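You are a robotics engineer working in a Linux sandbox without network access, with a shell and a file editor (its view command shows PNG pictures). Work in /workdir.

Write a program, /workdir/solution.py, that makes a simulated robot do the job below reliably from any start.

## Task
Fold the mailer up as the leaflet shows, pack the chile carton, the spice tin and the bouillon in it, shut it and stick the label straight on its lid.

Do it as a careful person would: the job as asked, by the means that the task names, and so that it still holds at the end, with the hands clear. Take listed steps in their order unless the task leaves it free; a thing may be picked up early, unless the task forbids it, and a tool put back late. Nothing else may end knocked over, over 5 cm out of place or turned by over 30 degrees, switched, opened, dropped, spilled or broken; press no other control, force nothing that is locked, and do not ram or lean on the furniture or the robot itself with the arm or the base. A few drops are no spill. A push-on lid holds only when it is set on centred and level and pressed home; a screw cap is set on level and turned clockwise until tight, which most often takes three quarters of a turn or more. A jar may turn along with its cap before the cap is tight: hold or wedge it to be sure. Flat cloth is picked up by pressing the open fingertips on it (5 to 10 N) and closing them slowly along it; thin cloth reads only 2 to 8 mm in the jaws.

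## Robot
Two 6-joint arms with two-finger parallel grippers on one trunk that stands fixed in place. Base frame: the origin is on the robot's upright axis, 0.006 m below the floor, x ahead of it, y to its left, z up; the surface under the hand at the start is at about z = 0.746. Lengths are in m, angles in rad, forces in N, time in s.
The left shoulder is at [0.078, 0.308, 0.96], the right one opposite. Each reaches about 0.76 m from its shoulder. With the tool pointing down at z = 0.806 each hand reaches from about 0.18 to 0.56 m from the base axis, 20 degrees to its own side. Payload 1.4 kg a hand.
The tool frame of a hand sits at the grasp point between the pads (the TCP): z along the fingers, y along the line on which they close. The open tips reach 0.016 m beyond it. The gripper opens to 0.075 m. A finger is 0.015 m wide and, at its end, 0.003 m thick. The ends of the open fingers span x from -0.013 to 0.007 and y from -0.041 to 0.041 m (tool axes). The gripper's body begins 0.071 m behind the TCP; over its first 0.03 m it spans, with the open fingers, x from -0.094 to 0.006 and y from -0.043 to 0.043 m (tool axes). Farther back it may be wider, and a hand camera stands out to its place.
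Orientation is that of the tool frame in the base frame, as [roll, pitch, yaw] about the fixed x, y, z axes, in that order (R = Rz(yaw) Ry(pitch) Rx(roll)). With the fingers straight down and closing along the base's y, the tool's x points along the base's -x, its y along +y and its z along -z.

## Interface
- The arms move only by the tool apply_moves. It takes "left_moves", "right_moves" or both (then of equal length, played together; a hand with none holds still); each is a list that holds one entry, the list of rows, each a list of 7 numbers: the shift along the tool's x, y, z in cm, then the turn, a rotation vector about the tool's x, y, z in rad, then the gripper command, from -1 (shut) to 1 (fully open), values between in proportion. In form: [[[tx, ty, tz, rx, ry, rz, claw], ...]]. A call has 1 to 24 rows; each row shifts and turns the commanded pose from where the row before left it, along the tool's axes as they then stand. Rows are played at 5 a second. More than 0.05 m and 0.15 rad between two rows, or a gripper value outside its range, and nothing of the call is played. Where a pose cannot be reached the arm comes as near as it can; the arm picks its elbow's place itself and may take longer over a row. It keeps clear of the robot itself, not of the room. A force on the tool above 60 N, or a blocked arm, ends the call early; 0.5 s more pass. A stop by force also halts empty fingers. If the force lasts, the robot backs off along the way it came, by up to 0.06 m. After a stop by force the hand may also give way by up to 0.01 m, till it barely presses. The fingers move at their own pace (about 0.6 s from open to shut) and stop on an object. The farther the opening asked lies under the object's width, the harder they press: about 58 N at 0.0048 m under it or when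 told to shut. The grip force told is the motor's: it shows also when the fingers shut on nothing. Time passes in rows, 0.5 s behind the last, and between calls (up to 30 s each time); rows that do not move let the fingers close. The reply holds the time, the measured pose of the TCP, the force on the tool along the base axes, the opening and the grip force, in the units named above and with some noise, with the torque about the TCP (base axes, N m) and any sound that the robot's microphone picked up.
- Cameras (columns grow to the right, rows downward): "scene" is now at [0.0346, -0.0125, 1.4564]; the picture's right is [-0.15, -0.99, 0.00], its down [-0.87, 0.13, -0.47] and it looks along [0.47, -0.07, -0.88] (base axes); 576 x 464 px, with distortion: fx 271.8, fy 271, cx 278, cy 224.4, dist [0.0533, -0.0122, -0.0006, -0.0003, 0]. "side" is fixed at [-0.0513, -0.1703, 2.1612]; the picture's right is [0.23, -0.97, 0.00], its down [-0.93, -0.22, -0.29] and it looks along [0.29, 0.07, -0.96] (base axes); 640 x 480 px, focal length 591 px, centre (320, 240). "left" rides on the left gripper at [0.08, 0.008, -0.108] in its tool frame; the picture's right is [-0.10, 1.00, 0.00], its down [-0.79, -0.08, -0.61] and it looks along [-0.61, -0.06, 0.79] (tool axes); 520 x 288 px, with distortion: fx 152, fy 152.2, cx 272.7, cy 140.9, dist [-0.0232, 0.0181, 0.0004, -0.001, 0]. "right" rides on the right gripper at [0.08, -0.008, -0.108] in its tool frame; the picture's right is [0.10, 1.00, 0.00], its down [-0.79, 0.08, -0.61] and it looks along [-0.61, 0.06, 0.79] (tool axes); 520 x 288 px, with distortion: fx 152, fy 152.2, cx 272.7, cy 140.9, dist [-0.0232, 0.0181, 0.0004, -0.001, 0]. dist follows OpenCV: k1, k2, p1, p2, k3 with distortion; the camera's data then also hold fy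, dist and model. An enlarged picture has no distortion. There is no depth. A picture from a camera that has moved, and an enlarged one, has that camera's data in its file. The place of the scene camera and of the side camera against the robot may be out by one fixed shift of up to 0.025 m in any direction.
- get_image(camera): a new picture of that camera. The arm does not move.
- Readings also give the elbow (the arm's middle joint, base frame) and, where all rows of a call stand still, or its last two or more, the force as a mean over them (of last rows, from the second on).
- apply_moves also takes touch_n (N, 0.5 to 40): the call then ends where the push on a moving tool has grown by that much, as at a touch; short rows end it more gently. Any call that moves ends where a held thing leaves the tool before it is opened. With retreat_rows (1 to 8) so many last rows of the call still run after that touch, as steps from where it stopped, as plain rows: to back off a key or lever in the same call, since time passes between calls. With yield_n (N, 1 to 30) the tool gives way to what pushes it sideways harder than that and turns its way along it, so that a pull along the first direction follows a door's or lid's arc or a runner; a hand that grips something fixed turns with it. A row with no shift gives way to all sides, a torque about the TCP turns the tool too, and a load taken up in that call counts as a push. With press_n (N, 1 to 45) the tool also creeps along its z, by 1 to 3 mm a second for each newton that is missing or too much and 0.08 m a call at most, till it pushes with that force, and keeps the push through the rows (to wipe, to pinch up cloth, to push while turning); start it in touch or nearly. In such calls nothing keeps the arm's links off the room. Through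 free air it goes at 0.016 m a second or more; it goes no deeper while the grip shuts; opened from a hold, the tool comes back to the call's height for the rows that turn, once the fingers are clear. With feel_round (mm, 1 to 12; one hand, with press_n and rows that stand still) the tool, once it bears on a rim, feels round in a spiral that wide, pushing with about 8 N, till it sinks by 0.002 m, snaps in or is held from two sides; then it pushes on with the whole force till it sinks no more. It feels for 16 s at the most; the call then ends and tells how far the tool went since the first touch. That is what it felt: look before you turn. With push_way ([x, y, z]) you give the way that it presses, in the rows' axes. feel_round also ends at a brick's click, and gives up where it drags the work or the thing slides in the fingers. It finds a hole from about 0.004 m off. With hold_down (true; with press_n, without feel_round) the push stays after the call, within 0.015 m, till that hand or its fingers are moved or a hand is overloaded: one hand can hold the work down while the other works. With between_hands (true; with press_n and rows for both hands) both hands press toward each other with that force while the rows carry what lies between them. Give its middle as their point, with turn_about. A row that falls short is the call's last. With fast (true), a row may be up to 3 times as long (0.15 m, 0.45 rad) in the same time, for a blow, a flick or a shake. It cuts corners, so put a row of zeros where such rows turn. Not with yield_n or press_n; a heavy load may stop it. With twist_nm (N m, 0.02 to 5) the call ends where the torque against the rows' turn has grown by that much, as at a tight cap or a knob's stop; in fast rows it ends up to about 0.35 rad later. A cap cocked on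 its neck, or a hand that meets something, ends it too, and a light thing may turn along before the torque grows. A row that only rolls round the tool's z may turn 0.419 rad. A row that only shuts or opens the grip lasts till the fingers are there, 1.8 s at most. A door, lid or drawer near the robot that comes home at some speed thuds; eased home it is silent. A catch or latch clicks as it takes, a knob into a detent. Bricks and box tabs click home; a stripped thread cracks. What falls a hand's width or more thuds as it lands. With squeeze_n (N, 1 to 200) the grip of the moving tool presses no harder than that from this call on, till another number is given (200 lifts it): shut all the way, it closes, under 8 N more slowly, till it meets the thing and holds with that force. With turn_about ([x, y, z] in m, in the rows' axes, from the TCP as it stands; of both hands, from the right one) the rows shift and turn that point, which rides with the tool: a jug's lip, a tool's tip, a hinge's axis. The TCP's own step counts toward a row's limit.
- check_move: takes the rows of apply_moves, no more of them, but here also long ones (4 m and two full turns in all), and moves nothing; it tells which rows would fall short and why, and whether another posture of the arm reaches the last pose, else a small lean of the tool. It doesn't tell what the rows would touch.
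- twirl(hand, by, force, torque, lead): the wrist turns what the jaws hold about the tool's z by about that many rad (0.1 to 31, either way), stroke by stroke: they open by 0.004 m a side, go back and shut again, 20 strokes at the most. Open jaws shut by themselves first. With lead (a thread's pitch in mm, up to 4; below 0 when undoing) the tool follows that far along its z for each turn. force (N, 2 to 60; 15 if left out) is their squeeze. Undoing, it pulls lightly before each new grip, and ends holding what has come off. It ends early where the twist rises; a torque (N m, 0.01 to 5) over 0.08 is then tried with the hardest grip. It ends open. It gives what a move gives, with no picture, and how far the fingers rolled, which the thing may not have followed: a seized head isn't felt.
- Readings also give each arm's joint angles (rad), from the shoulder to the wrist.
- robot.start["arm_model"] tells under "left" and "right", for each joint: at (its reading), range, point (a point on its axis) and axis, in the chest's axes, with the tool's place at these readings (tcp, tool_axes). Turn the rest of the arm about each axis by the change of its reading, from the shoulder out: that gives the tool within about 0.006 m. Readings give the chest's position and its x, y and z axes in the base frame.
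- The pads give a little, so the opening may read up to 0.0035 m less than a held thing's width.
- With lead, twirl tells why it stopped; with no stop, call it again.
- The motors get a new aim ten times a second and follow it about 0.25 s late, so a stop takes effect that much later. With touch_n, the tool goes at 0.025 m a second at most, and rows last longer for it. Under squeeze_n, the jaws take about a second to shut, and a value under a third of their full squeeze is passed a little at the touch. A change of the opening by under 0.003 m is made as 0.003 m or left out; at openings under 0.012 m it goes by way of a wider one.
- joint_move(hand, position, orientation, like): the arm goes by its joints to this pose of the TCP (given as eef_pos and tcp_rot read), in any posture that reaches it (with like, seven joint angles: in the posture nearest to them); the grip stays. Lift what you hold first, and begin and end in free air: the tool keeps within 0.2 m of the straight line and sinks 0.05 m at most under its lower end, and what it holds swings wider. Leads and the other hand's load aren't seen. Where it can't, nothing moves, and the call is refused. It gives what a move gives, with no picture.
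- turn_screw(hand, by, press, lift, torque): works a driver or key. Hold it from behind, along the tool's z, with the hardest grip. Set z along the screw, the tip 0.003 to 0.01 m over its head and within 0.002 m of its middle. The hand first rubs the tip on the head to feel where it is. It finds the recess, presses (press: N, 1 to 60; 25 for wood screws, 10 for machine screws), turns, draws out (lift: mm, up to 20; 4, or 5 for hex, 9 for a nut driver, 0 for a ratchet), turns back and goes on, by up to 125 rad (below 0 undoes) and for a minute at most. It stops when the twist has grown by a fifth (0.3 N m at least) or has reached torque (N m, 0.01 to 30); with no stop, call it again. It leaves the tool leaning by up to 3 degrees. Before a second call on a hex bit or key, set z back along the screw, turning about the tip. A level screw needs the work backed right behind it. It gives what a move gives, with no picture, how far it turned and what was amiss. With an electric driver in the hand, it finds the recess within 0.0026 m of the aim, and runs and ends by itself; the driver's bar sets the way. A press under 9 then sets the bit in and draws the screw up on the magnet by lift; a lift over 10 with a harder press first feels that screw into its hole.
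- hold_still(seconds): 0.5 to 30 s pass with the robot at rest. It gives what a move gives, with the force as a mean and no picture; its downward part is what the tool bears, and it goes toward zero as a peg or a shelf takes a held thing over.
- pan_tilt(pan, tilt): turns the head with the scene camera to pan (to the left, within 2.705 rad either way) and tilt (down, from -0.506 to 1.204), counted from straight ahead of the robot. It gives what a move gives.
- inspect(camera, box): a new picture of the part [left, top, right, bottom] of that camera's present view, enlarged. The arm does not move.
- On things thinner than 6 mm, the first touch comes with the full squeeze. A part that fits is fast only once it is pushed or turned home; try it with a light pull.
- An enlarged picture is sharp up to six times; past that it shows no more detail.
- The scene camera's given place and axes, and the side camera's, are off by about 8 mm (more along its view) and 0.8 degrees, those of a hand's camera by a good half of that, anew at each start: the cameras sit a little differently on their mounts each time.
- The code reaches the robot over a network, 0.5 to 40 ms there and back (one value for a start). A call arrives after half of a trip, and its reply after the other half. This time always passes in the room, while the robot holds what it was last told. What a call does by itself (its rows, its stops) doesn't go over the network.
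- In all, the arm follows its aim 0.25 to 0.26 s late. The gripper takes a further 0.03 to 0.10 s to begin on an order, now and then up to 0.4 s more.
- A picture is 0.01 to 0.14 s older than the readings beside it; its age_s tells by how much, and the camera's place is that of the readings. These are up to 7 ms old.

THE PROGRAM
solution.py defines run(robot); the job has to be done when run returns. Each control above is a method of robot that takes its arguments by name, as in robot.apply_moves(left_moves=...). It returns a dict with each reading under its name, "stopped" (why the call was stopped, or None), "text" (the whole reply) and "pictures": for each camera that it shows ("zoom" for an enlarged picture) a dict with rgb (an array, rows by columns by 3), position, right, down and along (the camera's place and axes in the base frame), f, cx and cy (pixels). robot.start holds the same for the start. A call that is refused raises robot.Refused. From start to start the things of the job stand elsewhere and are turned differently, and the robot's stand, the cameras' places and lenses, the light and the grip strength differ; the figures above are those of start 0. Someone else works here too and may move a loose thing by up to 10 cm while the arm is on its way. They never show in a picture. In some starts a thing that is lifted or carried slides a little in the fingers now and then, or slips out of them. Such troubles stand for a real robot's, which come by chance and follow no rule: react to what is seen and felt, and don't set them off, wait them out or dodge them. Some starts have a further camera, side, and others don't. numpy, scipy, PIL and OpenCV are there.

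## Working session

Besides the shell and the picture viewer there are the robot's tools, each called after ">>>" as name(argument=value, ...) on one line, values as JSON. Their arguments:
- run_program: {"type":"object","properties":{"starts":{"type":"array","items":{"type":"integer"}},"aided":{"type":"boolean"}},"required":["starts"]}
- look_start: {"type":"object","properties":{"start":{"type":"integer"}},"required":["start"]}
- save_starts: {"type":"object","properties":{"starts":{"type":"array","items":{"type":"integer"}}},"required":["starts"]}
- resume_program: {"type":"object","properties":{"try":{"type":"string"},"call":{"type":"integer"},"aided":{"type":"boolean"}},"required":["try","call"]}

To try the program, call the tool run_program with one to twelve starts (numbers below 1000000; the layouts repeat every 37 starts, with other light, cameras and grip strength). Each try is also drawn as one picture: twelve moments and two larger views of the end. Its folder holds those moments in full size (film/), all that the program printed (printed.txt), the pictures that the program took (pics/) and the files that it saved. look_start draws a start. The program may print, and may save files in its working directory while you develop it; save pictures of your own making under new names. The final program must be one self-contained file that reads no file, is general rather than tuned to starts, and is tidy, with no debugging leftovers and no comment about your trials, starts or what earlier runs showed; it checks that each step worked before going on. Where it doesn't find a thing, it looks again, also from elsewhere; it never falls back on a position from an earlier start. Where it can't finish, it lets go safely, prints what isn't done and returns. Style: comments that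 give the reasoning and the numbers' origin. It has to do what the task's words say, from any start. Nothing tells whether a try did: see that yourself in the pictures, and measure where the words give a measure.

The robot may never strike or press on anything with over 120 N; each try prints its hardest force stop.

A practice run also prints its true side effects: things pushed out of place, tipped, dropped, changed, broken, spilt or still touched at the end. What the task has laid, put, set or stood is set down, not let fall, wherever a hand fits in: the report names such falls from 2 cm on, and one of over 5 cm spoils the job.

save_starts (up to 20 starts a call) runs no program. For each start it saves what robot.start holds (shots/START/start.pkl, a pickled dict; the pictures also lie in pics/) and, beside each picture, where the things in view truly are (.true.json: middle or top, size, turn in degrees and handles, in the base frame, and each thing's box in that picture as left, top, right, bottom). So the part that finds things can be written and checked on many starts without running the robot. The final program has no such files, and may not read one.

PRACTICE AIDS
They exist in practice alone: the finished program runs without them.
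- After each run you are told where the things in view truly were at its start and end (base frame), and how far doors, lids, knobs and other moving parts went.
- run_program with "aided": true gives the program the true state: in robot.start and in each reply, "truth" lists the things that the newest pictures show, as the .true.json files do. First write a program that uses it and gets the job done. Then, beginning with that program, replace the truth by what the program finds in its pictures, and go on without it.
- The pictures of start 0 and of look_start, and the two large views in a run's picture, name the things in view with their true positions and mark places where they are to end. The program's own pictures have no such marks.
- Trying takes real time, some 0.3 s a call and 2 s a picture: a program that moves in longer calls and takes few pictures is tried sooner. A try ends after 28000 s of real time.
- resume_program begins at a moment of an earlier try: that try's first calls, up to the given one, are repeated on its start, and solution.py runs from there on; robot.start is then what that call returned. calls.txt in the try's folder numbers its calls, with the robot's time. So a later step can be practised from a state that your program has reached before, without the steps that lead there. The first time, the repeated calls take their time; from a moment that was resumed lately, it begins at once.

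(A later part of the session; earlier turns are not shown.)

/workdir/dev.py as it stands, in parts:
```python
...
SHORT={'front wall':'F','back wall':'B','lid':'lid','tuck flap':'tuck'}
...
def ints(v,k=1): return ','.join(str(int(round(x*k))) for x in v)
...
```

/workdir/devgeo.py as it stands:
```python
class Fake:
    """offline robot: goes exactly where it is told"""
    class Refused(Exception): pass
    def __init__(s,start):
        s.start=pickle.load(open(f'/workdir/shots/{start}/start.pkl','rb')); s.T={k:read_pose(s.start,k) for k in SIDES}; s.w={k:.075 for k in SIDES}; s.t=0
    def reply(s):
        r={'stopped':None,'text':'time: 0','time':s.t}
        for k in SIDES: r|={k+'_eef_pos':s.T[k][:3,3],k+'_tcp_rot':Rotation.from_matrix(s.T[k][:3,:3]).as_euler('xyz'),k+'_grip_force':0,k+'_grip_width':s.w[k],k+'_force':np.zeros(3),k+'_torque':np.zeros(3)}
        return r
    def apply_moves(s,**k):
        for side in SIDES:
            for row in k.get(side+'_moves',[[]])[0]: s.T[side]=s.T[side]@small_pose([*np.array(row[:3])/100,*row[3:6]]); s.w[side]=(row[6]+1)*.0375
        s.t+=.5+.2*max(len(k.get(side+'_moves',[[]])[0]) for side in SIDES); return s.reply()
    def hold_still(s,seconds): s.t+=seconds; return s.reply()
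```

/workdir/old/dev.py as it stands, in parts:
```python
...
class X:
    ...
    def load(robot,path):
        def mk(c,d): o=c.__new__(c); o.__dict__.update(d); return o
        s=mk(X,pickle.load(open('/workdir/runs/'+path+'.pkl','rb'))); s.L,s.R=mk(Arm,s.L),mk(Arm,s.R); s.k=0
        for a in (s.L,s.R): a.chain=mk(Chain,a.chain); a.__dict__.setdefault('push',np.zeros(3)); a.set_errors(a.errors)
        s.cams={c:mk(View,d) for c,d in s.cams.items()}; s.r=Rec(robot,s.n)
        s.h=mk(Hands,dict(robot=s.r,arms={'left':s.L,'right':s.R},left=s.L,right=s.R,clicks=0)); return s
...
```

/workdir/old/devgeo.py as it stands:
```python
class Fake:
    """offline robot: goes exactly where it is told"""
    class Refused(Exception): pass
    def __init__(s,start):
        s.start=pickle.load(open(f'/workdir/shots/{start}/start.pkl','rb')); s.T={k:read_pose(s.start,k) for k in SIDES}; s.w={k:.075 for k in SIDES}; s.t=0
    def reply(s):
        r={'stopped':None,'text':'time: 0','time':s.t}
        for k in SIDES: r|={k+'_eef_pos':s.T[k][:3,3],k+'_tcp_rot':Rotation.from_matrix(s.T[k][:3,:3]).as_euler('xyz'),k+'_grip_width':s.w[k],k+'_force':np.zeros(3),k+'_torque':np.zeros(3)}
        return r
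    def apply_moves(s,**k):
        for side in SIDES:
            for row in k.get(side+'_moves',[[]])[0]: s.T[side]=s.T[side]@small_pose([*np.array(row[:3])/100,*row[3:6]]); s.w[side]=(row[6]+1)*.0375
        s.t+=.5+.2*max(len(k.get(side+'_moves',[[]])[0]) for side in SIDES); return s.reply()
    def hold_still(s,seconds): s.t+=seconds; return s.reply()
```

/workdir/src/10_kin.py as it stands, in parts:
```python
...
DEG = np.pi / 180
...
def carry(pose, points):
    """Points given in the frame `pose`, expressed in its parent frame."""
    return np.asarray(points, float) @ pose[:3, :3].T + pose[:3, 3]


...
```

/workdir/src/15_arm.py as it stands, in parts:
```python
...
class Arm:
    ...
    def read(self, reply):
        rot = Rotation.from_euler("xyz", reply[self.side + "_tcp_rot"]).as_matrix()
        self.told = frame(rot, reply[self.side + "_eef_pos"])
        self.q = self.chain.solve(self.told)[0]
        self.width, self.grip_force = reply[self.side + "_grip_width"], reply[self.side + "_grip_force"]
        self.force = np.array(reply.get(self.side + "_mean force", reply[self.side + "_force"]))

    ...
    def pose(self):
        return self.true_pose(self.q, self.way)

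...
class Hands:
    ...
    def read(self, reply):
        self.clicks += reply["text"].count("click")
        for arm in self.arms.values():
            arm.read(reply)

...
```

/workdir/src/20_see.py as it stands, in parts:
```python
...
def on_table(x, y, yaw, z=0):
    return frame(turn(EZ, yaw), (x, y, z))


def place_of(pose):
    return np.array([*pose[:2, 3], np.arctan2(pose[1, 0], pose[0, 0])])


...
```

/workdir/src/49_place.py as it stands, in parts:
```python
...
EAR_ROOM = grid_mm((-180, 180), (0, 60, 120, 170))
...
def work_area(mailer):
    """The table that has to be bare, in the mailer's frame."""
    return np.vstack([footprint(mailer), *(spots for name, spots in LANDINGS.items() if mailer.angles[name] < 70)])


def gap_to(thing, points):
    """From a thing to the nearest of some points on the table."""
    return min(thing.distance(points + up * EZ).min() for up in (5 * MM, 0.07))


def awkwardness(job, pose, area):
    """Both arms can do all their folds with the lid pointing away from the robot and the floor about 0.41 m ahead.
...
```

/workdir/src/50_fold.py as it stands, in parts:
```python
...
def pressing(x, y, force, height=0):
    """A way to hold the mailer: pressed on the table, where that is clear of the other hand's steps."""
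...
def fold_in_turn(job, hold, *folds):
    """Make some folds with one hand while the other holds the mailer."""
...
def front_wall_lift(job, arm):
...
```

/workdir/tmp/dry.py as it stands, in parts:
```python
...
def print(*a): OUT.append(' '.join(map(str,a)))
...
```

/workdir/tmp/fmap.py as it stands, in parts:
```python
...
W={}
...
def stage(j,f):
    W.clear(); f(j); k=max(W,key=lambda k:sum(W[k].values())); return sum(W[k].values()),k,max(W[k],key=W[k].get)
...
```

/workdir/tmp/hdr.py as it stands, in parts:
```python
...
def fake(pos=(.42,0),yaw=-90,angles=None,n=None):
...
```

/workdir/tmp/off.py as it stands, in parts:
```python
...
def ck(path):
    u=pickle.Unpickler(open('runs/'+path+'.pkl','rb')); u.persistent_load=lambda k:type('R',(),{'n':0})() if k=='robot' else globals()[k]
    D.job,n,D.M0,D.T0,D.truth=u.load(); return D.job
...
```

```bash
cd /workdir; cat > tmp/a33.py <<'E'
exec(open('/workdir/tmp/off.py').read())
j=ck('107_start107/getting_ready'); area=work_area(j.mailer)
print({k:(ints(place_of(t.pose)*(1000,1000,1/DEG)), ints(t.size*1000) if hasattr(t,'size') else 0) for k,t in j.room.things.items()})
A=np.vstack([area,EAR_ROOM])
for yaw in (-100,-94,-88,-82,-76,-70):
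    print('yaw',yaw)
    for x in (0.35,0.38,0.41,0.44):
        row=[]
        for y in (0.15,0.18,0.21,0.24,0.27,0.30):
            p=on_table(x,y,yaw*DEG,j.mailer.pose[2,3])
            row.append('%4.0f(%3.0f,%3.0f)'%(awkwardness(j,p,area),gap_to(j.room.things['label feeder'],carry(p,A))*1000,gap_to(j.room.things['leaflet'],carry(p,A))*1000))
        print(' ',x,*row)
E
python3 tmp/a33.py; python3 - <<'E'
import json,glob
for f in glob.glob('/workdir/shots/33/pics/*scene*.true.json')[:1]:
    d=json.load(open(f))
    for t in (d if isinstance(d,list) else d.get('things',d)): print(str(t)[:260])
E
```

```text
{'leaflet': ('737,-71,-83', 0), 'label feeder': ('482,-109,-102', 0), 'chile carton': ('298,570,73', 0), 'spice tin': ('221,403,94', 0), 'bouillon': ('301,-210,1', 0)}
yaw -100
  0.35  598( -6,-37)  442( 20,-36)  409( 42,-32)  366( 63,-27)  154( 83,  1)   60(106, 27)
  0.38  611( -3,-46)  533(  4,-43)  426( 23,-38)  384( 41,-33)  189( 64, -8)   91( 91,  5)
  0.41  636( -4,-49)  612( -1,-48)  573(  0,-45)  414( 25,-37)  286( 52,-21)  240( 78,-14)
  0.44  656( -6,-49)  666( -6,-50)  604( -1,-47)  451( 11,-39)  383( 40,-33)  271( 70,-18)
yaw -94
  0.35  526(  3,-38)  483(  9,-38)  384( 28,-29)  162( 43, -1)   70( 66, 11)   59( 93, 21)
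  0.38  603( -1,-47)  604( -1,-47)  478(  2,-35)  259( 26,-17)  175( 54, -7)   52( 79,  9)
  0.41  657( -6,-49)  625( -6,-45)  515(  1,-38)  350( 12,-28)  312( 41,-24)   78( 71,  6)
  0.44  662( -6,-50)  656( -6,-49)  589( -6,-40)  430( 14,-38)  343( 43,-28)  131( 73, -1)
yaw -88
  0.35  573( -1,-40)  498( -0,-31)  244(  5, -4)  157( 31, -0)  106( 58,  6)   54( 83, 35)
  0.38  647( -6,-48)  543( -6,-35)  374(  4,-23)  268( 16,-18)  110( 45,  2)   22( 75, 31)
  0.41  629( -6,-46)  577( -6,-39)  544( -6,-35)  375( 15,-32)  136( 44, -2)   70( 74,  6)
  0.44  654( -6,-49)  628( -6,-45)  602( -6,-42)  407( 14,-36)  247( 43,-16)  155( 73, -4)
yaw -82
  0.35  537( -6,-30)  377( -4,-11)  268(  8,-10)  160( 23, -0)   54( 52, 29)   55( 82, 51)
  0.38  536( -6,-34)  487( -6,-28)  447( -4,-24)  163( 20, -5)   26( 48, 19)   25( 78, 26)
  0.41  584( -6,-40)  585( -6,-40)  568( -6,-38)  193( 16, -9)  178( 44, -7)   27( 74, 17)
  0.44  646( -6,-48)  656( -6,-49)  599( -6,-41)  314( 17,-24)  255( 46,-17)   29( 76, 13)
yaw -76
  0.35  434( -6,-16)  431( -6,-16)  261(  4, -5)   59( 27, 23)   56( 55, 34)   58( 84, 51)
  0.38  515( -6,-31)  504( -6,-29)  343( -3,-12)   77( 20,  7)   46( 48, 10)   26( 77, 39)
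  0.41  575( -6,-39)  556( -6,-36)  414( -6,-18)  267( 20,-18)   78( 49,  6)   24( 78, 35)
  0.44  630( -6,-45)  622( -6,-44)  495( -4,-31)  343( 26,-28)  154( 55, -4)   26( 84, 26)
yaw -70
  0.35  456( -6,-18)  383( -6, -9)  123(  5, 15)   65( 27, 20)   61( 54, 38)   62( 84, 65)
  0.38  535( -6,-33)  424( -6,-18)  292( -4, -4)  126( 25,  1)   29( 54, 30)   30( 84, 58)
  0.41  589( -6,-40)  479( -6,-26)  400(  2,-24)  151( 31, -3)   32( 61, 17)   28( 90, 45)
  0.44  666( -6,-49)  567( -6,-37)  455(  8,-37)  254( 37,-16)   36( 67, 12)   35( 96, 17)
{'name': 'mailer', 'centre': [0.257, 0.107, 0.747], 'size': [0.206, 0.133, 0.003], 'yaw': -87.0, 'tilt': 0, 'foot_top_z': [0.745, 0.748], 'box': [244, 210, 345, 292]}
{'name': 'chile carton', 'centre': [0.297, 0.568, 0.754], 'size': [0.095, 0.052, 0.018], 'yaw': -107.0, 'tilt': 0, 'foot_top_z': [0.745, 0.763], 'box': [118, 146, 161, 183]}
{'name': 'mailer inside', 'top': [0.261, 0.107, 0.748], 'size': [0.162, 0.106], 'yaw': -87.0}
{'name': 'spice tin', 'centre': [0.222, 0.402, 0.754], 'size': [0.075, 0.048, 0.017], 'yaw': -86.0, 'tilt': 0, 'foot_top_z': [0.745, 0.762], 'box': [160, 199, 198, 226]}
{'name': 'bouillon', 'centre': [0.3, -0.209, 0.753], 'size': [0.07, 0.046, 0.016], 'yaw': 1.0, 'tilt': 0, 'foot_top_z': [0.745, 0.761], 'box': [419, 271, 451, 309]}
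{'name': 'label', 'centre': [0.448, -0.101, 0.821], 'size': [0.07, 0.1, 0.0], 'yaw': -102.0, 'tilt': 0, 'foot_top_z': [0.82, 0.821], 'box': [417, 186, 440, 228]}
{'name': 'mailer right outer wall', 'centre': [0.263, -0.028, 0.747], 'moves': 'turns', 'axis': [-1.0, -0.05, 0.0], 'pivot': [0.262, 0.004, 0.747], 'now': 0.0, 'shut_open': [90.0, 0.0], 'box': [328, 241, 369, 304]}
{'name': 'mailer right wall top', 'centre': [0.265, -0.063, 0.747], 'moves': 'turns', 'axis': [-1.0, -0.05, 0.0], 'pivot': [0.265, -0.059, 0.747], 'now': 0.0, 'shut_open': [90.0, 0.0], 'box': [356, 258, 372, 303]}
{'name': 'mailer left inner wall', 'centre': [0.247, 0.311, 0.747], 'handles': [[0.246, 0.334, 0.747]], 'moves': 'turns', 'axis': [1.0, 0.05, 0.0], 'pivot': [0.249, 0.28, 0.747], 'now': 0.0, 'shut_open': [90.0, 0.0], 'box': [196, 195, 240, 244]}
{'name': 'mailer left wall top', 'centre': [0.249, 0.277, 0.747], 'moves': 'turns', 'axis': [1.0, 0.05, 0.0], 'pivot': [0.249, 0.273, 0.747], 'now': 0.0, 'shut_open': [90.0, 0.0], 'box': [218, 202, 242, 246]}
{'name': 'mailer left back ear', 'centre': [0.347, 0.241, 0.747], 'handles': [[0.342, 0.266, 0.747]], 'moves': 'turns', 'axis': [1.0, 0.05, 0.0], 'pivot': [0.351, 0.211, 0.747], 'now': 0.0, 'shut_open': [90.0, 0.0], 'box': [245, 188, 276, 211]}
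{'name': 'mailer left outer wall', 'centre': [0.251, 0.242, 0.747], 'moves': 'turns', 'axis': [1.0, 0.05, 0.0], 'pivot': [0.252, 0.21, 0.747], 'now': 0.0, 'shut_open': [90.0, 0.0], 'box': [221, 202, 266, 256]}
{'name': 'mailer right back ear', 'centre': [0.36, -0.018, 0.747], 'handles': [[0.357, -0.043, 0.747]], 'moves': 'turns', 'axis': [-1.0, -0.05, 0.0], 'pivot': [0.36, 0.012, 0.747], 'now': 0.0, 'shut_open': [90.0, 0.0], 'box': [344, 219, 375, 247]}
{'name': 'mailer right inner wall', 'centre': [0.267, -0.097, 0.747], 'handles': [[0.268, -0.12, 0.747]], 'moves': 'turns', 'axis': [-1.0, -0.05, 0.0], 'pivot': [0.265, -0.066, 0.747], 'now': 0.0, 'shut_open': [90.0, 0.0], 'box': [358, 258, 399, 313]}
{'name': 'mailer right front ear', 'centre': [0.167, -0.027, 0.747], 'handles': [[0.172, -0.052, 0.747]], 'moves': 'turns', 'axis': [-1.0, -0.05, 0.0], 'pivot': [0.163, 0.002, 0.747], 'now': -0.0, 'shut_open': [90.0, 0.0], 'box': [326, 293, 353, 306]}
{'name': 'mailer back wall', 'centre': [0.355, 0.112, 0.747], 'moves': 'turns', 'axis': [0.05, -1.0, 0.0], 'pivot': [0.323, 0.11, 0.747], 'now': -0.0, 'shut_open': [90.0, 0.0], 'box': [267, 191, 352, 240]}
```

```bash
cd /workdir; grep -n -i "leaflet" src/*.py | cut -c1-200; python3 - <<'E'
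import json,glob
for f in glob.glob('/workdir/shots/33/pics/*scene*.true.json')[:1]:
    d=json.load(open(f))
    for t in (d if isinstance(d,list) else d.get('things',d)):
        if not t['name'].startswith('mailer'): print(str(t)[:260])
E
ls shots/33/pics
```

```text
src/05_doc.py:3:The steps are the leaflet's: front and back wall up, ears in, side walls up and rolled in till their tabs click, packs in,
src/40_eyes.py:8:# The leaflet is an A3 board that leans back by 30 degrees, with two rows of five teal drawings.
src/40_eyes.py:9:LEAFLET_FACE = frame(turn(EX, 60 * DEG))
src/40_eyes.py:38:def seek_leaflet(view, table):
src/40_eyes.py:40:    drawings = carry(LEAFLET_FACE, grid_mm([*(columns - 14), *(columns + 14)], (55, 75, 182, 202)))
src/40_eyes.py:41:    paper = carry(LEAFLET_FACE, grid_mm(range(-200, 201, 40), (14, 148, 255)))
src/40_eyes.py:46:    return score, Block(foot @ LEAFLET_FACE @ frame(pos=(0, 0.15, -0.04)), (0.43, 0.31, 0.1))
src/47_job.py:31:        view = self.eyes.view(camera, thing.corners(0.03), [name, "leaflet"])       # the leaflet stands behind everything
src/47_job.py:74:    def find_leaflet(self):
src/47_job.py:78:            view = self.eyes.view(camera, wanted=["leaflet"])
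src/47_job.py:80:            sightings.append(seek_leaflet(view, self.room.table))
src/47_job.py:81:        score, leaflet = max(sightings, key=lambda sighting: sighting[0])
src/47_job.py:83:            self.room.things["leaflet"] = leaflet
src/47_job.py:149:    job.find_leaflet()
src/47_job.py:216:    job.find_leaflet()
src/49_place.py:29:    The feeder and the leaflet must stay where they are; a pack in the way only costs time."""
src/49_place.py:128:    for name in sorted(job.room.things.keys() - {"leaflet"}):
src/65_label.py:3:LABEL_PLACE = (20, 1)       # its middle on the lid (mm), from the leaflet's view from above
{'name': 'chile carton', 'centre': [0.297, 0.568, 0.754], 'size': [0.095, 0.052, 0.018], 'yaw': -107.0, 'tilt': 0, 'foot_top_z': [0.745, 0.763], 'box': [118, 146, 161, 183]}
{'name': 'spice tin', 'centre': [0.222, 0.402, 0.754], 'size': [0.075, 0.048, 0.017], 'yaw': -86.0, 'tilt': 0, 'foot_top_z': [0.745, 0.762], 'box': [160, 199, 198, 226]}
{'name': 'bouillon', 'centre': [0.3, -0.209, 0.753], 'size': [0.07, 0.046, 0.016], 'yaw': 1.0, 'tilt': 0, 'foot_top_z': [0.745, 0.761], 'box': [419, 271, 451, 309]}
{'name': 'label', 'centre': [0.448, -0.101, 0.821], 'size': [0.07, 0.1, 0.0], 'yaw': -102.0, 'tilt': 0, 'foot_top_z': [0.82, 0.821], 'box': [417, 186, 440, 228]}
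000_left.json
000_left.png
000_left.true.json
000_right.json
000_right.png
000_right.true.json
000_scene.json
000_scene.png
000_scene.true.json
000_side.json
000_side.png
000_side.true.json
```

View /workdir/shots/33/pics/000_scene.png

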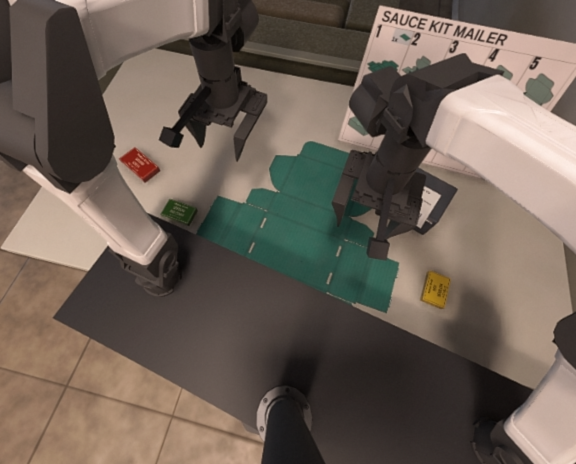

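```bash
cd /workdir; ls tmp/*.py | tr '\n' ' '; echo; cat tmp/hdr.py | cut -c1-200; cat src/48_slide.py | cut -c1-170
```

```text
tmp/60_lid_old.py tmp/S.py tmp/a33.py tmp/armfit.py tmp/arms.py tmp/b1.py tmp/b10.py tmp/b2.py tmp/b3.py tmp/b4.py tmp/b5.py tmp/b6.py tmp/b7.py tmp/b8.py tmp/b9.py tmp/c1.py tmp/c2.py tmp/c20.py tmp/c21.py tmp/c22.py tmp/c3.py tmp/c4.py tmp/c5.py tmp/c6.py tmp/cal6.py tmp/col.py tmp/draw.py tmp/dry.py tmp/dry_extra.py tmp/e1.py tmp/e2.py tmp/e3.py tmp/ed.py tmp/f1.py tmp/f2.py tmp/f3.py tmp/f4.py tmp/fitc.py tmp/fmap.py tmp/fw.py tmp/fw2.py tmp/geo.py tmp/gr.py tmp/grips.py tmp/hdr.py tmp/lay.py tmp/lb.py tmp/mont.py tmp/off.py tmp/p.py tmp/p1.py tmp/picks.py tmp/q.py tmp/reg.py tmp/reg2.py tmp/reg3.py tmp/summ.py tmp/t.py tmp/t1.py tmp/t10.py tmp/t11.py tmp/t2.py tmp/t3.py tmp/t4.py tmp/t5.py tmp/t57.py tmp/t6.py tmp/t7.py tmp/t71.py tmp/t8.py tmp/t9.py tmp/t_f.py tmp/t_n.py tmp/t_n2.py tmp/top.py tmp/u.py tmp/unused.py tmp/wings.py 
import glob,os
os.chdir('/workdir'); os.environ['OMP_NUM_THREADS']=os.environ['OPENBLAS_NUM_THREADS']='1'
exec(compile(''.join(open(f).read() for f in sorted(glob.glob('src/[0-9]*.py'))+['dev.py','devgeo.py','tmp/lay.py']),'<src>','exec'))
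D.dry=True
LF={n:(T[0] if isinstance(T,tuple) else T) for n,T in (lambda L:L.items() if isinstance(L,dict) else enumerate(L))(pickle.load(open('tmp/leaflets.pkl','rb')))}
def _look(s,expected={}): s.mailer.angles|=expected
Job.look=_look; Job.find=lambda s,n:None; Job.recheck=lambda *a:where()!="lay_label"; Job.has_moved=lambda *a,**k:False
Eyes.view=lambda *a,**k:None
def fit_pack(v,n,b,free=0): return 1,b.pose
BOX={'front wall':87,'back wall':87}
for s in SIDES: BOX|={s+' front ear':90,s+' back ear':90,s+' outer wall':90,s+' wall top':90,s+' inner wall':90}
def fake(pos=(.42,0),yaw=-90,angles=None,n=None):
    j=D.job=Job(Rec(Fake(31))); j.room.slack=0; z=.74
    if n is not None:
        L=layout(n); z=L['mailer']['centre'][2]
        if pos is None: pos,yaw=L['mailer']['centre'][:2],L['mailer']['yaw']
        P=lambda k:frame(turn(EZ,L[k]['yaw']*DEG),L[k]['centre'])
        j.room.things={k:Block(P(k),PACKS[k]) for k in PACKS}|{'label feeder':Feeder(P('label')@inverse(LABEL_ON_FEEDER),FEEDER_SIZE),'leaflet':Block(LF[n]@LEAFLET_FACE@frame(pos=(0,.15,-.04)),(.43,.3
    j.mailer.pose=on_table(*pos,yaw*DEG,z); j.mailer.angles|=angles or {}; j.room.table=z-.0015
    j.hands.move({a:Step(j.rest_pose(a),opening=0) for a in (j.left,j.right)},by_joints=True); return j
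def bare_table(j,arm):
    T=inverse(j.room.things['leaflet'].pose@inverse(LEAFLET_FACE@frame(pos=(0,.15,-.04)))); y=j.room.things['leaflet'].pose[1,3]
    return lambda P:bool(np.all((P[:,1]<y+.95)&(P[:,1]>y-.2)&(P[:,0]>.2)))

@hook(Hands,'read')
def _(old,s,r):
    old(s,r)
    for a in s.arms.values(): a.q=a.aim
def walls(j):
    j.mailer.angles|={'front wall':81,'back wall':84,'right lid wing':2,'left lid wing':8}; [j.room.things.pop(k) for k in PACKS]; j.mailer.pose=choose_work_place(j,work_area(j.mailer))
def _clasp(s,arm,w): arm.holding=True; arm.width=.049; arm.grip_force=4
Mover.clasp=_clasp
@hook(Mover,'grip')
def _(old,s,arm,force): return _clasp(s,arm,.048) if force==10 else old(s,arm,force)
import json
_o=open('tmp/off.py').read(); exec(_o[_o.index('def pic'):])
@hook(Arm,'read')
def _(old,s,r):
    old(s,r)
    if s.holding: s.grip_force=4
# ------------------------------------------- bringing the blank within reach

class Edge:
    """A place on a free edge of the flat blank. `inward` is square to the edge, `camera` runs along it.
    The hand is open by `fork` mm and leans outward by `ramp` degrees, so that only its outer finger touches;
    it may also lean along the edge."""

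    def __init__(self, mailer, at, inward, camera, fork=34, ramp=12, lean=0):
        self.mailer, self.at, self.inward, self.camera = mailer, np.append(at, 0), unit(inward), unit(camera)
        self.fork, self.ramp, self.lean = fork, ramp, lean
        self.pad = -np.sign(np.cross(-EZ, self.camera) @ self.inward) * fork / 2      # the outer finger's tool y

    def step(self, inset, rise, push=(0, 0), ramp=None, lean=0, rows=3, folds=None):
        """The outer finger's tip so far in from the edge and so high, pushing inward and upward."""
        axes = (turn(np.cross(-EZ, self.inward), (ramp or self.ramp) * DEG) @ turn(np.cross(EZ, self.camera), (self.lean + lean) * DEG)
                @ pointing(-EZ, self.camera))
        pose = self.mailer.hand(self.at + inset * self.inward + rise * EZ, axes, (0, self.pad, 0))
        return Step(pose, self.mailer.way(push[0] * self.inward + push[1] * EZ), self.fork * MM, rows, folds)


def mirrored(places):
    return [(-x, y) for x, y in places]


# Places on the outline (mm) that face each other, across the blank or along it, to within the 17 degrees that friction allows.
RIGHT_EDGES = [(234.7, -12), (234.7, 12), (162.5, -86), (162.5, 86), (162.5, 102), (146, 194), (146, 215)]
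FRONT_EDGES = [(50, -129.4), (85, -129.4), (120, -125.3), (205, -61.9)]
BACK_EDGES = [(10, 316.9), (50, 316.9), (130, 125.3), (205, 61.9)]
OPPOSITES = [pair for pair in (*product(mirrored(RIGHT_EDGES), RIGHT_EDGES),
                               *product(FRONT_EDGES + mirrored(FRONT_EDGES), BACK_EDGES + mirrored(BACK_EDGES)))
             if np.abs(unit(np.subtract(*pair))).min() < 0.29]
BLANK_MIDDLE = frame(pos=(0, 0.065, 0))


def slide_path(start, end, bulge):
    """Poses for the blank, 25 mm or 6 degrees apart: it turns about its middle, which goes along a bow."""
    a, b = place_of(start @ BLANK_MIDDLE), place_of(end @ BLANK_MIDDLE)
    change = np.append((b - a)[:2], wrap(b[2] - a[2]))
    count = int(max((np.linalg.norm(change[:2]) + np.linalg.norm(bulge)) / 0.025, abs(change[2]) / 0.1)) + 2
    return [on_table(*(a + t * change + 4 * t * (1 - t) * np.append(bulge, 0)), start[2, 3]) @ inverse(BLANK_MIDDLE)
            for t in np.linspace(0, 1, count)]


def slide_grip(job, path, ignored=()):
    """The way to take the blank that can follow a path farthest: for each arm, an Edge at each pose that it gets to; or None."""
    def follow(arm, at, opposite, camera, *hand):
        inward, edges = np.append(np.subtract(opposite, at), 0), []
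        for pose in path:
            edge = Edge(Mailer(pose), at, inward, camera * np.cross(EZ, inward), *hand)
            low, high = edge.step(-5, 0), edge.step(-12, 40)
            if (arm.roughly(low.pose)[1] < 0.09 or arm.roughly(high.pose)[1] < 0
                    or sum((job.strains(arm, [low]) | dict.fromkeys(["arm", *ignored], 0)).values()) > 4):
                break
            edges.append(edge)
        return edges

        apart = [job.strains(job.left, [a.step(12, 0)], beside=[b.step(12, 0)])["arm"] < 4 for a, b in zip(left, right)]
        count = (apart + [False]).index(False)
        return {job.left: left[:count], job.right: right[:count]}

    def follows(arm, at, opposite):
        ways = (follow(arm, at, opposite, camera, *hand) for hand in ((34, 12), (72, 6), (22, 24), (40, 10, 20), (40, 10, -18)) for camera in (1, -1))
        return [edges for edges in ways if worth * len(edges) > most]

    best, most = None, 1.2
    for places in OPPOSITES + [pair[::-1] for pair in OPPOSITES]:
        worth = 1 - 1.5 * np.abs(unit(np.subtract(*places))).min()     # a slanting pair may slip
        rights = follows(job.right, *places[::-1]) if worth * len(path) > most else []
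        lefts = rights and follows(job.left, *places)
        for left, right in product(lefts, rights):
            if worth * min(len(left), len(right)) > most and worth * len((grip := together(left, right))[job.left]) > most:
                best, most = grip, worth * len(grip[job.left])
    return best


def slide_blank(job, grip):
    """Fingertips on its face only slip. So each hand lays one against an edge, lifts that a little and so draws it along."""
    if grip is None:
        raise Trouble("no two opposite edges are within reach")
    light, firsts = (4, 0.5), {arm: edges[0] for arm, edges in grip.items()}
    for arm, edge in firsts.items():
        job.reach(arm, edge.step(-8, 30))
    job.look_if_still()
    job.move_both({arm: [edge.step(-5, 7)] for arm, edge in firsts.items()})
    job.hands.settle(*grip)
    job.move_both({arm: [edge.step(-4.5, -2, (0, -2))] for arm, edge in firsts.items()})
    felt = {arm: np.clip((arm.pose - arm.goal)[2, 3] / MM - 2, -3, 2) for arm in grip}
    job.move_both({arm: [edge.step(0, felt[arm] - 2, (5.5, -2)), edge.step(0, felt[arm] - 1, (5.5, -1)), edge.step(0, felt[arm], light, rows=2),
                          edge.step(0, 7, light, rows=5)] for arm, edge in firsts.items()})
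    if any((arm.pose - arm.goal)[:3, 3] @ unit(arm.push) > 0.013 for arm in grip):
        raise Trouble("a finger has slipped off the edge")
    job.move_both({arm: [edge.step(0, 7, light, rows=1) for edge in edges[1:]] for arm, edges in grip.items()}, pace=0.01)
    job.move_both({arm: [last.step(0, 2, (2, 0)), last.step(-5, 3), last.step(-12, 40)] for arm, (*_, last) in grip.items()}, rest=0)
    job.mailer.pose = grip[job.left][-1].mailer.pose
```

```bash
cd /workdir; cat tmp/fmap.py | cut -c1-220; echo; cat tmp/fw2.py | cut -c1-220; cat src/45_move.py | sed -n 1,140p | cut -c1-170
```

```text
exec(open('/workdir/tmp/hdr.py').read())
say=lambda *a,**k:None
W={}
@hook(Mover,'steps_for')
def _(old,s,m,beside=None):
    st=old(s,m,beside); W[m.make.__qualname__.split('.')[0]+'_'+m.arm.side[0]+str(len(W))]=s.strains(m.arm,st,m.touch,beside); return st
Mover.move_both=lambda s,p,**k:s.hands.move({a:[Step(st[-1].pose,*[next((getattr(x,f) for x in st[::-1] if getattr(x,f) is not None),None) for f in ('push','opening')])] for a,st in p.items()},by_joints=True,pace=1)
Mover.travel=lambda s,a,pose,opening=None,rest=0:s.move(a,[Step(pose,opening=opening)])
def stage(j,f):
    W.clear(); f(j); k=max(W,key=lambda k:sum(W[k].values())); return sum(W[k].values()),k,max(W[k],key=W[k].get)
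def lower(j):
    for n,a in zip(PACKS,(j.left,j.left,j.right)): j.steps_for(pack_lowering(j,a,n,np.array(PACKS[n]),pack_grip(Block(NO_MOVE,PACKS[n]),29)))
def tuck(j):
    g=j.easiest(flap_guide(j,a) for a in (j.right,j.left))[1]; st=j.steps_for(g); j.steps_for(lid_hold(j,j.other(g.arm),g.arm.sign*g.settings['x']),[Step(s.pose) for s in st[-6:]])
pl=eval(sys.argv[1])
for x,y,yaw in pl:
    t=time.time(); j=fake((x/100,y/100),yaw); j.work_place=j.mailer.pose
    r=[stage(j,f) for f in (front_wall,back_wall,ears,sides,lower,lid_flaps,tuck)]
    print(x,y,yaw,*[f'{c:.0f}'+(f'({k[:6]}{k.split("_")[-1]}:{SHORT.get(w,w).replace("pushing ","p")})' if c>12 else '') for c,k,w in r],f'{time.time()-t:.0f}s',flush=True)

import glob,re,sys
for d in sorted(glob.glob('runs/08[579]_start*')):
    L=open(d+'/log.txt').read().split('\n'); out=[]; cur=None
    for l in L:
        if 'front_wall' in l and l.startswith(('[','==')): break
        m=re.match(r'\d+ (go|push_along|play|hold) [lr](-?\d+),(-?\d+),(-?\d+) e(-?\d+),(-?\d+),(-?\d+) f(-?\d+),(-?\d+),(-?\d+)',l)
        if not m:
            if 'blank_tipping' in l or 'start_back' in l: break
            continue
        v=list(map(int,m.groups()[1:])); F=re.search(r' F(-?[\d.]+)',l)
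        if m[1]=='hold': cur=None
        if m[1]=='go':
            if cur is None: cur=[f"T{v[8]}"]; out.append(cur); z0=v[2]+v[5]; ph=0; y0=v[1]; zs=None; continue
            if ph==0 and zs is None: zs=v[2]
            if ph==0 and v[2]!=zs: ph=1; cur.append(s)
            if ph==1 and v[2]<zs: ph=2; cur.append('>F'+(F[1] if F else '?'))
            s=f"{v[2]+v[5]-z0}/{v[8]}"+('!' if v[4]>8 else '')
            if ph==1: cur.append(s+(f"F{F[1]}" if F else ''))
        if m[1]=='play' and cur and F: cur.append('='+F[1])
    print(d[5:].replace('_start','/'),' | '.join(' '.join(c) for c in out)[:190])
# ------------------------------------------------------------ planned moves

NO_PUSH = np.zeros(3)


def is_firm(push):
    return push is not None and np.linalg.norm(push) > 5


def moved(steps, shift):
    return [Step(shifted(step.pose, shift), step.push, step.opening, step.rows, step.folds) for step in steps]


class Manoeuvre:
    """Steps for one arm that depend on some settings, each (preferred, least, most), which planning may vary."""

    def __init__(self, arm, make, touch={}, **free):
        self.arm, self.make, self.touch, self.free = arm, make, touch, free
        self.settings, self.performed = None, False

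    def steps(self):
        return self.make(**self.settings)


class Mover:
    """Plans and plays moves that keep clear of the room and of the other arm."""

    def __init__(self, hands, room):
        self.hands, self.room, self.mailer = hands, room, room.mailer
        self.left, self.right = hands.left, hands.right
        self.steadying = None       # the arm that last held the mailer for the other

    def other(self, arm):
        return self.left if arm is self.right else self.right

    def balls_of(self, arm, steps=None):
        """The balls that cover an arm along some steps, or else as it stands: in its true and in its commanded postures."""
        states = [(arm.roughly(step.pose)[0], step.push) for step in steps or ()] or [(arm.aim, arm.push)]
        real, commanded = [q for q, _ in states], [q + arm.lead_for(q, push) for q, push in states if is_firm(push)]
        return [np.reshape([arm_balls(arm, q) for q in postures], (-1, len(BALL_RADII), 3)) for postures in (real, commanded)]

    def strains(self, arm, steps, touch={}, beside=None):
        """The worst strains along some steps. `beside` are steps that the other arm takes meanwhile or later."""
        other, opening, worst = self.other(arm), (arm.claw + 1) * 0.0375, {}
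        others = self.balls_of(other, beside)
        swept = [flap for step in beside or () if step.folds for flap in raised_flaps(self.mailer, step.folds)]
        for step in steps:
            opening = opening if step.opening is None else step.opening
            q, margin = arm.roughly(step.pose)
            flaps = raised_flaps(self.mailer, step.folds) + (swept if step is steps[-1] else [])
            strains = self.room.strains(arm, step.pose, q, opening, flaps, others, touch)
            if is_firm(step.push):
                # The robot checks its commanded posture, which under a firm push is well off the true one.
                strains |= self.room.body_strains(arm_balls(arm, q + arm.lead_for(q, step.push)), others, real=False)
            for name, strain in (strains | {"reach": 150 * max(0.12 - margin, 0)}).items():
                worst[name] = max(worst.get(name, 0), strain)
        return worst

    def plan(self, manoeuvre, beside=None):
        """Choose a manoeuvre's settings; gives the strain that is left."""
        def cost(settings):
            return sum(self.strains(manoeuvre.arm, manoeuvre.make(**settings), manoeuvre.touch, beside).values())

        manoeuvre.settings = search(cost, manoeuvre.free, manoeuvre.settings)
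        return cost(manoeuvre.settings)

    def easiest(self, manoeuvres):
        strains = {manoeuvre: self.plan(manoeuvre) for manoeuvre in manoeuvres}
        best = min(strains, key=lambda manoeuvre: strains[manoeuvre] + reluctance(manoeuvre.free, manoeuvre.settings))
        return strains[best], best

    def steps_for(self, manoeuvre, beside=None):
        self.plan(manoeuvre, beside)
        return manoeuvre.steps()

    def rest_pose(self, arm):
        return frame(pointing(-EZ, -EX), (0.3, -arm.sign * 0.36, self.room.table + 0.2))

    def way_strains(self, arm, postures, opening):
        """The strains all along a way through some postures."""
        flaps, others = raised_flaps(self.mailer), self.balls_of(self.other(arm))
        passed = [q for a, b in zip(postures, postures[1:]) for q in np.linspace(a, b, int(np.abs(b - a).max() / 0.06) + 2)]
        poses = [arm.chain.pose(q + arm.offsets) @ TIP for q in passed]
        lowest = min(poses[0][2, 3], poses[-1][2, 3], self.room.table + 0.04) - 5 * MM
        return np.array([max(lowest - pose[2, 3], 0) / MM + sum(self.room.strains(arm, pose, q, opening, flaps, others, load=arm.load).values())
                         for pose, q in zip(poses, passed)])

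    def clear_way(self, arm, pose, opening):
        """The postures to pass on the way to a pose. Plain ways are tried first, then ways over random places near
        both ends, and then the best one is varied, till no part of it is tighter than its ends."""
        def allowed(q):
            return np.clip(q, *(arm.chain.limits + (0.12, -0.12)).T)

        def aside(at, back=0.09, shift=(0, 0, 0)):
            return allowed(arm.roughly(shifted(at @ frame(pos=-back * EZ), shift))[0])

        def anywhere(at):
            return aside(at, random.uniform(0, 0.12), random.uniform((-0.08, -0.1, 0), (0.03, 0.1, 0.12)))

        def ways():
            over = [aside(end, 0, (max(here[2, 3], pose[2, 3]) + 0.025 - end[2, 3]) * EZ) for end in (here, pose)]
            yield from ([], over, [aside(pose)], [aside(here)], [aside(here), aside(pose)], [aside(here), home, aside(pose)])
            yield from ([anywhere(here), *[home][:count % 2], anywhere(pose)] for count in range(20))
            yield from ([allowed(q + random.normal(0, 0.15, 6) * (random.random() < 0.6)) for q in best or [home]] for _ in range(80))

        here, home, random = arm.goal, arm.roughly(self.rest_pose(arm))[0], np.random.default_rng(0)
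        least, best = np.inf, None
        for way in (way for way in ways() if all(arm.chain.solve(arm.chain.pose(q))[1] > 0.05 for q in way)):
            strains = self.way_strains(arm, [arm.aim, *way, arm.roughly(pose)[0]], opening)
            if np.all(strains < 2 + np.maximum(np.minimum.accumulate(strains), np.minimum.accumulate(strains[::-1])[::-1])):
                return way
            if strains @ strains + 5 * len(strains) < least:
                least, best = strains @ strains + 5 * len(strains), way
        return best

    def travel(self, arm, pose, opening=None, rest=0):
        """Go through free air to a pose."""
        way, arm.trim = self.clear_way(arm, pose, max(arm.width, (arm.claw + 1) * 0.0375, opening or 0)), np.zeros(6)
        self.move(arm, [Step(via, opening=opening) for via in (*map(arm.true_pose, way), pose)], pace=0.04, by_joints=True, rest=rest)

    def reach(self, arm, step):
        self.travel(arm, step.pose, step.opening, rest=1)
        if np.linalg.norm(arm.pose[:3, 3] - arm.goal[:3, 3]) > 0.015:
            raise Trouble(f"something is in the {arm.side} hand's way")

    def parked(self, arm):
        return np.allclose(arm.goal, self.rest_pose(arm), atol=0.03)

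    def park(self, *arms):
        for arm in arms:
            if not self.parked(arm):
                self.travel(arm, self.rest_pose(arm), rest=2)

    def let_go(self, arm):
        eased, lifted = Step(arm.goal, NO_PUSH, rows=3), Step(shifted(arm.goal, (0.085 if arm.holding else 0.03) * EZ), rows=2)
        if arm.holding:
            self.release(arm, [eased, Step(arm.goal, opening=arm.width + 0.028, rows=4)])
        self.hands.move({arm: [eased, lifted]}, rest=0)

    def withdraw(self, *arms):
```

```bash
cd /workdir; cat > tmp/fw3.py <<'E'
exec(open('/workdir/tmp/fmap.py').read().split('pl=eval')[0])
def fw(side):
    def f(job):
        arm=getattr(job,side); fold_in_turn(job, pressing((arm.sign * 20, *sorted((0, arm.sign * 30))), (10, -10, 28), 28), front_wall_lift(job, arm))
    return f
making_room=lambda j:None
for x,y,yaw in eval(sys.argv[1]):
    out=[]
    for side in ('left','right'):
        j=fake((x/100,y/100),yaw); j.work_place=j.mailer.pose
        try: stage(j,fw(side))
        except Trouble as e: out.append('X')
        k=list(W)[-1]; out.append(side[0]+' '+' '.join(f'{SHORT.get(a,a).replace("pushing ","p")}:{v:.0f}' for a,v in W[k].items() if v>2)+' |')
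    print(x,y,yaw,*out,flush=True)
E
P="[(35,24,-76),(38,24,-76),(38,27,-76),(41,27,-76),(38,30,-76),(41,30,-76),(38,27,-82),(38,30,-82),(41,30,-82),(38,30,-88),(38,30,-94),(35,24,-70),(38,27,-70),(41,27,-70),(44,27,-70),(41,30,-70),(38,24,-64),(41,27,-64),(44,27,-64),(38,21,-64)]"
time (timeout 550 python3 tmp/fw3.py "$P[0::2]" > tmp/d0.txt 2>&1 & timeout 550 python3 tmp/fw3.py "$P[1::2]" > tmp/d1.txt 2>&1; wait); cat tmp/d0.txt tmp/d1.txt | sort -k3,3n -k1,1n | cut -c1-200
```

```text
38 30 -94 l arm:4 reach:4 | X r plate:20 reach:572 pplate:18 |
38 30 -88 l arm:19 | X r plate:20 reach:484 pplate:17 |
38 27 -82 l  | X r plate:17 reach:253 pplate:14 |
38 30 -82 l arm:2 parm:2 | X r plate:19 reach:401 pplate:16 |
41 30 -82 l arm:27 parm:10 | X r plate:16 reach:448 pplate:11 |
35 24 -76 l plate:15 | r plate:27 reach:4 |
38 24 -76 l  | r reach:44 |
38 27 -76 l arm:5 parm:7 | X r plate:15 arm:11 reach:179 |
38 30 -76 l arm:33 parm:18 | X r plate:18 reach:323 pplate:14 |
41 27 -76 l arm:42 parm:3 | X r plate:11 reach:227 pplate:6 |
41 30 -76 l arm:33 | X r plate:14 reach:371 pplate:9 |
35 24 -70 l plate:25 arm:3 pplate:9 parm:8 | r plate:26 |
38 27 -70 l plate:16 arm:17 parm:10 | X r plate:7 arm:14 reach:113 |
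41 27 -70 l arm:20 parm:17 | X r arm:11 reach:161 |
41 30 -70 l arm:38 parm:3 | X r plate:12 reach:301 pplate:7 |
44 27 -70 l arm:39 parm:10 | X r plate:3 reach:218 |
38 21 -64 l plate:12 arm:26 parm:4 | r  |
38 24 -64 l plate:12 arm:49 parm:25 | r arm:4 |
41 27 -64 l arm:29 parm:30 | r arm:13 reach:125 |
44 27 -64 l arm:36 parm:25 | X r reach:225 |
While trying to fold the front wall: something is in the right hand's way.
While trying to fold the front wall: something is in the right hand's way.
While trying to fold the front wall: something is in the right hand's way.
While trying to fold the front wall: something is in the right hand's way.
While trying to fold the front wall: something is in the right hand's way.
While trying to fold the front wall: something is in the right hand's way.
While trying to fold the front wall: something is in the right hand's way.
While trying to fold the front wall: something is in the right hand's way.
While trying to fold the front wall: something is in the right hand's way.
While trying to fold the front wall: something is in the right hand's way.
While trying to fold the front wall: something is in the right hand's way.
While trying to fold the front wall: something is in the right hand's way.
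While trying to fold the front wall: something is in the right hand's way.
While trying to fold the front wall: something is in the right hand's way.
While trying to fold the front wall: something is in the right hand's way.
While trying to fold the front wall: something is in the right hand's way.
While trying to fold the front wall: something is in the right hand's way.
While trying to fold the front wall: something is in the right hand's way.
While trying to fold the front wall: something is in the right hand's way.
While trying to fold the front wall: something is in the right hand's way.
While trying to fold the front wall: something is in the right hand's way.
While trying to fold the front wall: something is in the right hand's way.
While trying to fold the front wall: something is in the right hand's way.
While trying to fold the front wall: something is in the right hand's way.
While trying to fold the front wall: something is in the right hand's way.
While trying to fold the front wall: something is in the right hand's way.
While trying to fold the front wall: something is in the right hand's way.
While trying to fold the front wall: something is in the right hand's way.
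While trying to fold the front wall: something is in the right hand's way.
While trying to fold the front wall: something is in the right hand's way.
While trying to fold the front wall: something is in the right hand's way.
While trying to fold the front wall: something is in the right hand's way.
While trying to fold the front wall: something is in the right hand's way.
While trying to fold the front wall: something is in the right hand's way.
While trying to fold the front wall: something is in the right hand's way.
While trying to fold the front wall: something is in the right hand's way.
While trying to fold the front wall: something is in the right hand's way.
While trying to fold the front wall: something is in the right hand's way.
While trying to fold the front wall: something is in the right hand's way.
While trying to fold the front wall: something is in the right hand's way.
While trying to fold the front wall: something is in the right hand's way.
While trying to fold the front wall: something is in the right hand's way.
While trying to fold the front wall: something is in the right hand's way.
While trying to fold the front wall: something is in the right hand's way.
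While trying to fold the front wall: something is in the right hand's way.
While trying to fold the front wall: something is in the right hand's way.
While trying to fold the front wall: something is in the right hand's way.
While trying to fold the front wall: something is in the right hand's way.
While trying to fold the front wall: something is in the right hand's way.
While trying to fold the front wall: something is in the right hand's way.
While trying to fold the front wall: something is in the right hand's way.
While trying to fold the front wall: something is in the right hand's way.
While trying to fold the front wall: something is in the right hand's way.
While trying to fold the front wall: something is in the right hand's way.
While trying to fold the front wall: something is in the right hand's way.
While trying to fold the front wall: something is in the right hand's way.
While trying to fold the front wall: something is in the right hand's way.
While trying to fold the front wall: something is in the right hand's way.
While trying to fold the front wall: something is in the right hand's way.
While trying to fold the front wall: something is in the right hand's way.
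While trying to fold the front wall: something is in the right hand's way.
While trying to fold the front wall: something is in the right hand's way.
While trying to fold the front wall: something is in the right hand's way.
While trying to fold the front wall: something is in the right hand's way.
While trying to fold the front wall: something is in the right hand's way.
While trying to fold the front wall: something is in the right hand's way.
While trying to fold the front wall: something is in the right hand's way.
While trying to fold the front wall: something is in the right hand's way.
While trying to fold the front wall: something is in the right hand's way.
While trying to fold the front wall: something is in the right hand's way.
While trying to fold the front wall: something is in the right hand's way.
While trying to fold the front wall: something is in the right hand's way.
While trying to fold the front wall: something is in the right hand's way.
While trying to fold the front wall: something is in the right hand's way.
While trying to fold the front wall: something is in the right hand's way.
While trying to fold the front wall: something is in the right hand's way.
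While trying to fold the front wall: something is in the right hand's way.
While trying to fold the front wall: something is in the right hand's way.
While trying to fold the front wall: something is in the right hand's way.
While trying to fold the front wall: something is in the right hand's way.
While trying to fold the front wall: something is in the right hand's way.
While trying to fold the front wall: something is in the right hand's way.
While trying to fold the front wall: something is in the right hand's way.
While trying to fold the front wall: something is in the right hand's way.
While trying to fold the front wall: something is in the right hand's way.
While trying to fold the front wall: something is in the right hand's way.
While trying to fold the front wall: something is in the right hand's way.
While trying to fold the front wall: something is in the right hand's way.
While trying to fold the front wall: something is in the right hand's way.
While trying to fold the front wall: something is in the right hand's way.
While trying to fold the front wall: something is in the right hand's way.
While trying to fold the front wall: something is in the right hand's way.
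While trying to fold the front wall: something is in the right hand's way.
While trying to fold the front wall: something is in the right hand's way.
While trying to fold the front wall: something is in the right hand's way.
While trying to fold the front wall: something is in the right hand's way.
While trying to fold the front wall: something is in the right hand's way.
While trying to fold the front wall: something is in the right hand's way.
While trying to fold the front wall: something is in the right hand's way.
While trying to fold the front wall: something is in the right hand's way.
While trying to fold the front wall: something is in the right hand's way.
While trying to fold the front wall: something is in the right hand's way.
While trying to fold the front wall: something is in the right hand's way.
While trying to fold the front wall: something is in the right hand's way.
While trying to fold the front wall: something is in the right hand's way.
While trying to fold the front wall: something is in the right hand's way.
While trying to fold the front wall: something is in the right hand's way.
While trying to fold the front wall: something is in the right hand's way.
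While trying to fold the front wall: something is in the right hand's way.
While trying to fold the front wall: something is in the right hand's way.
While trying to fold the front wall: something is in the right hand's way.
While trying to fold the front wall: something is in the right hand's way.
real	6m44.517s
user	12m4.885s
sys	0m0.191s
```

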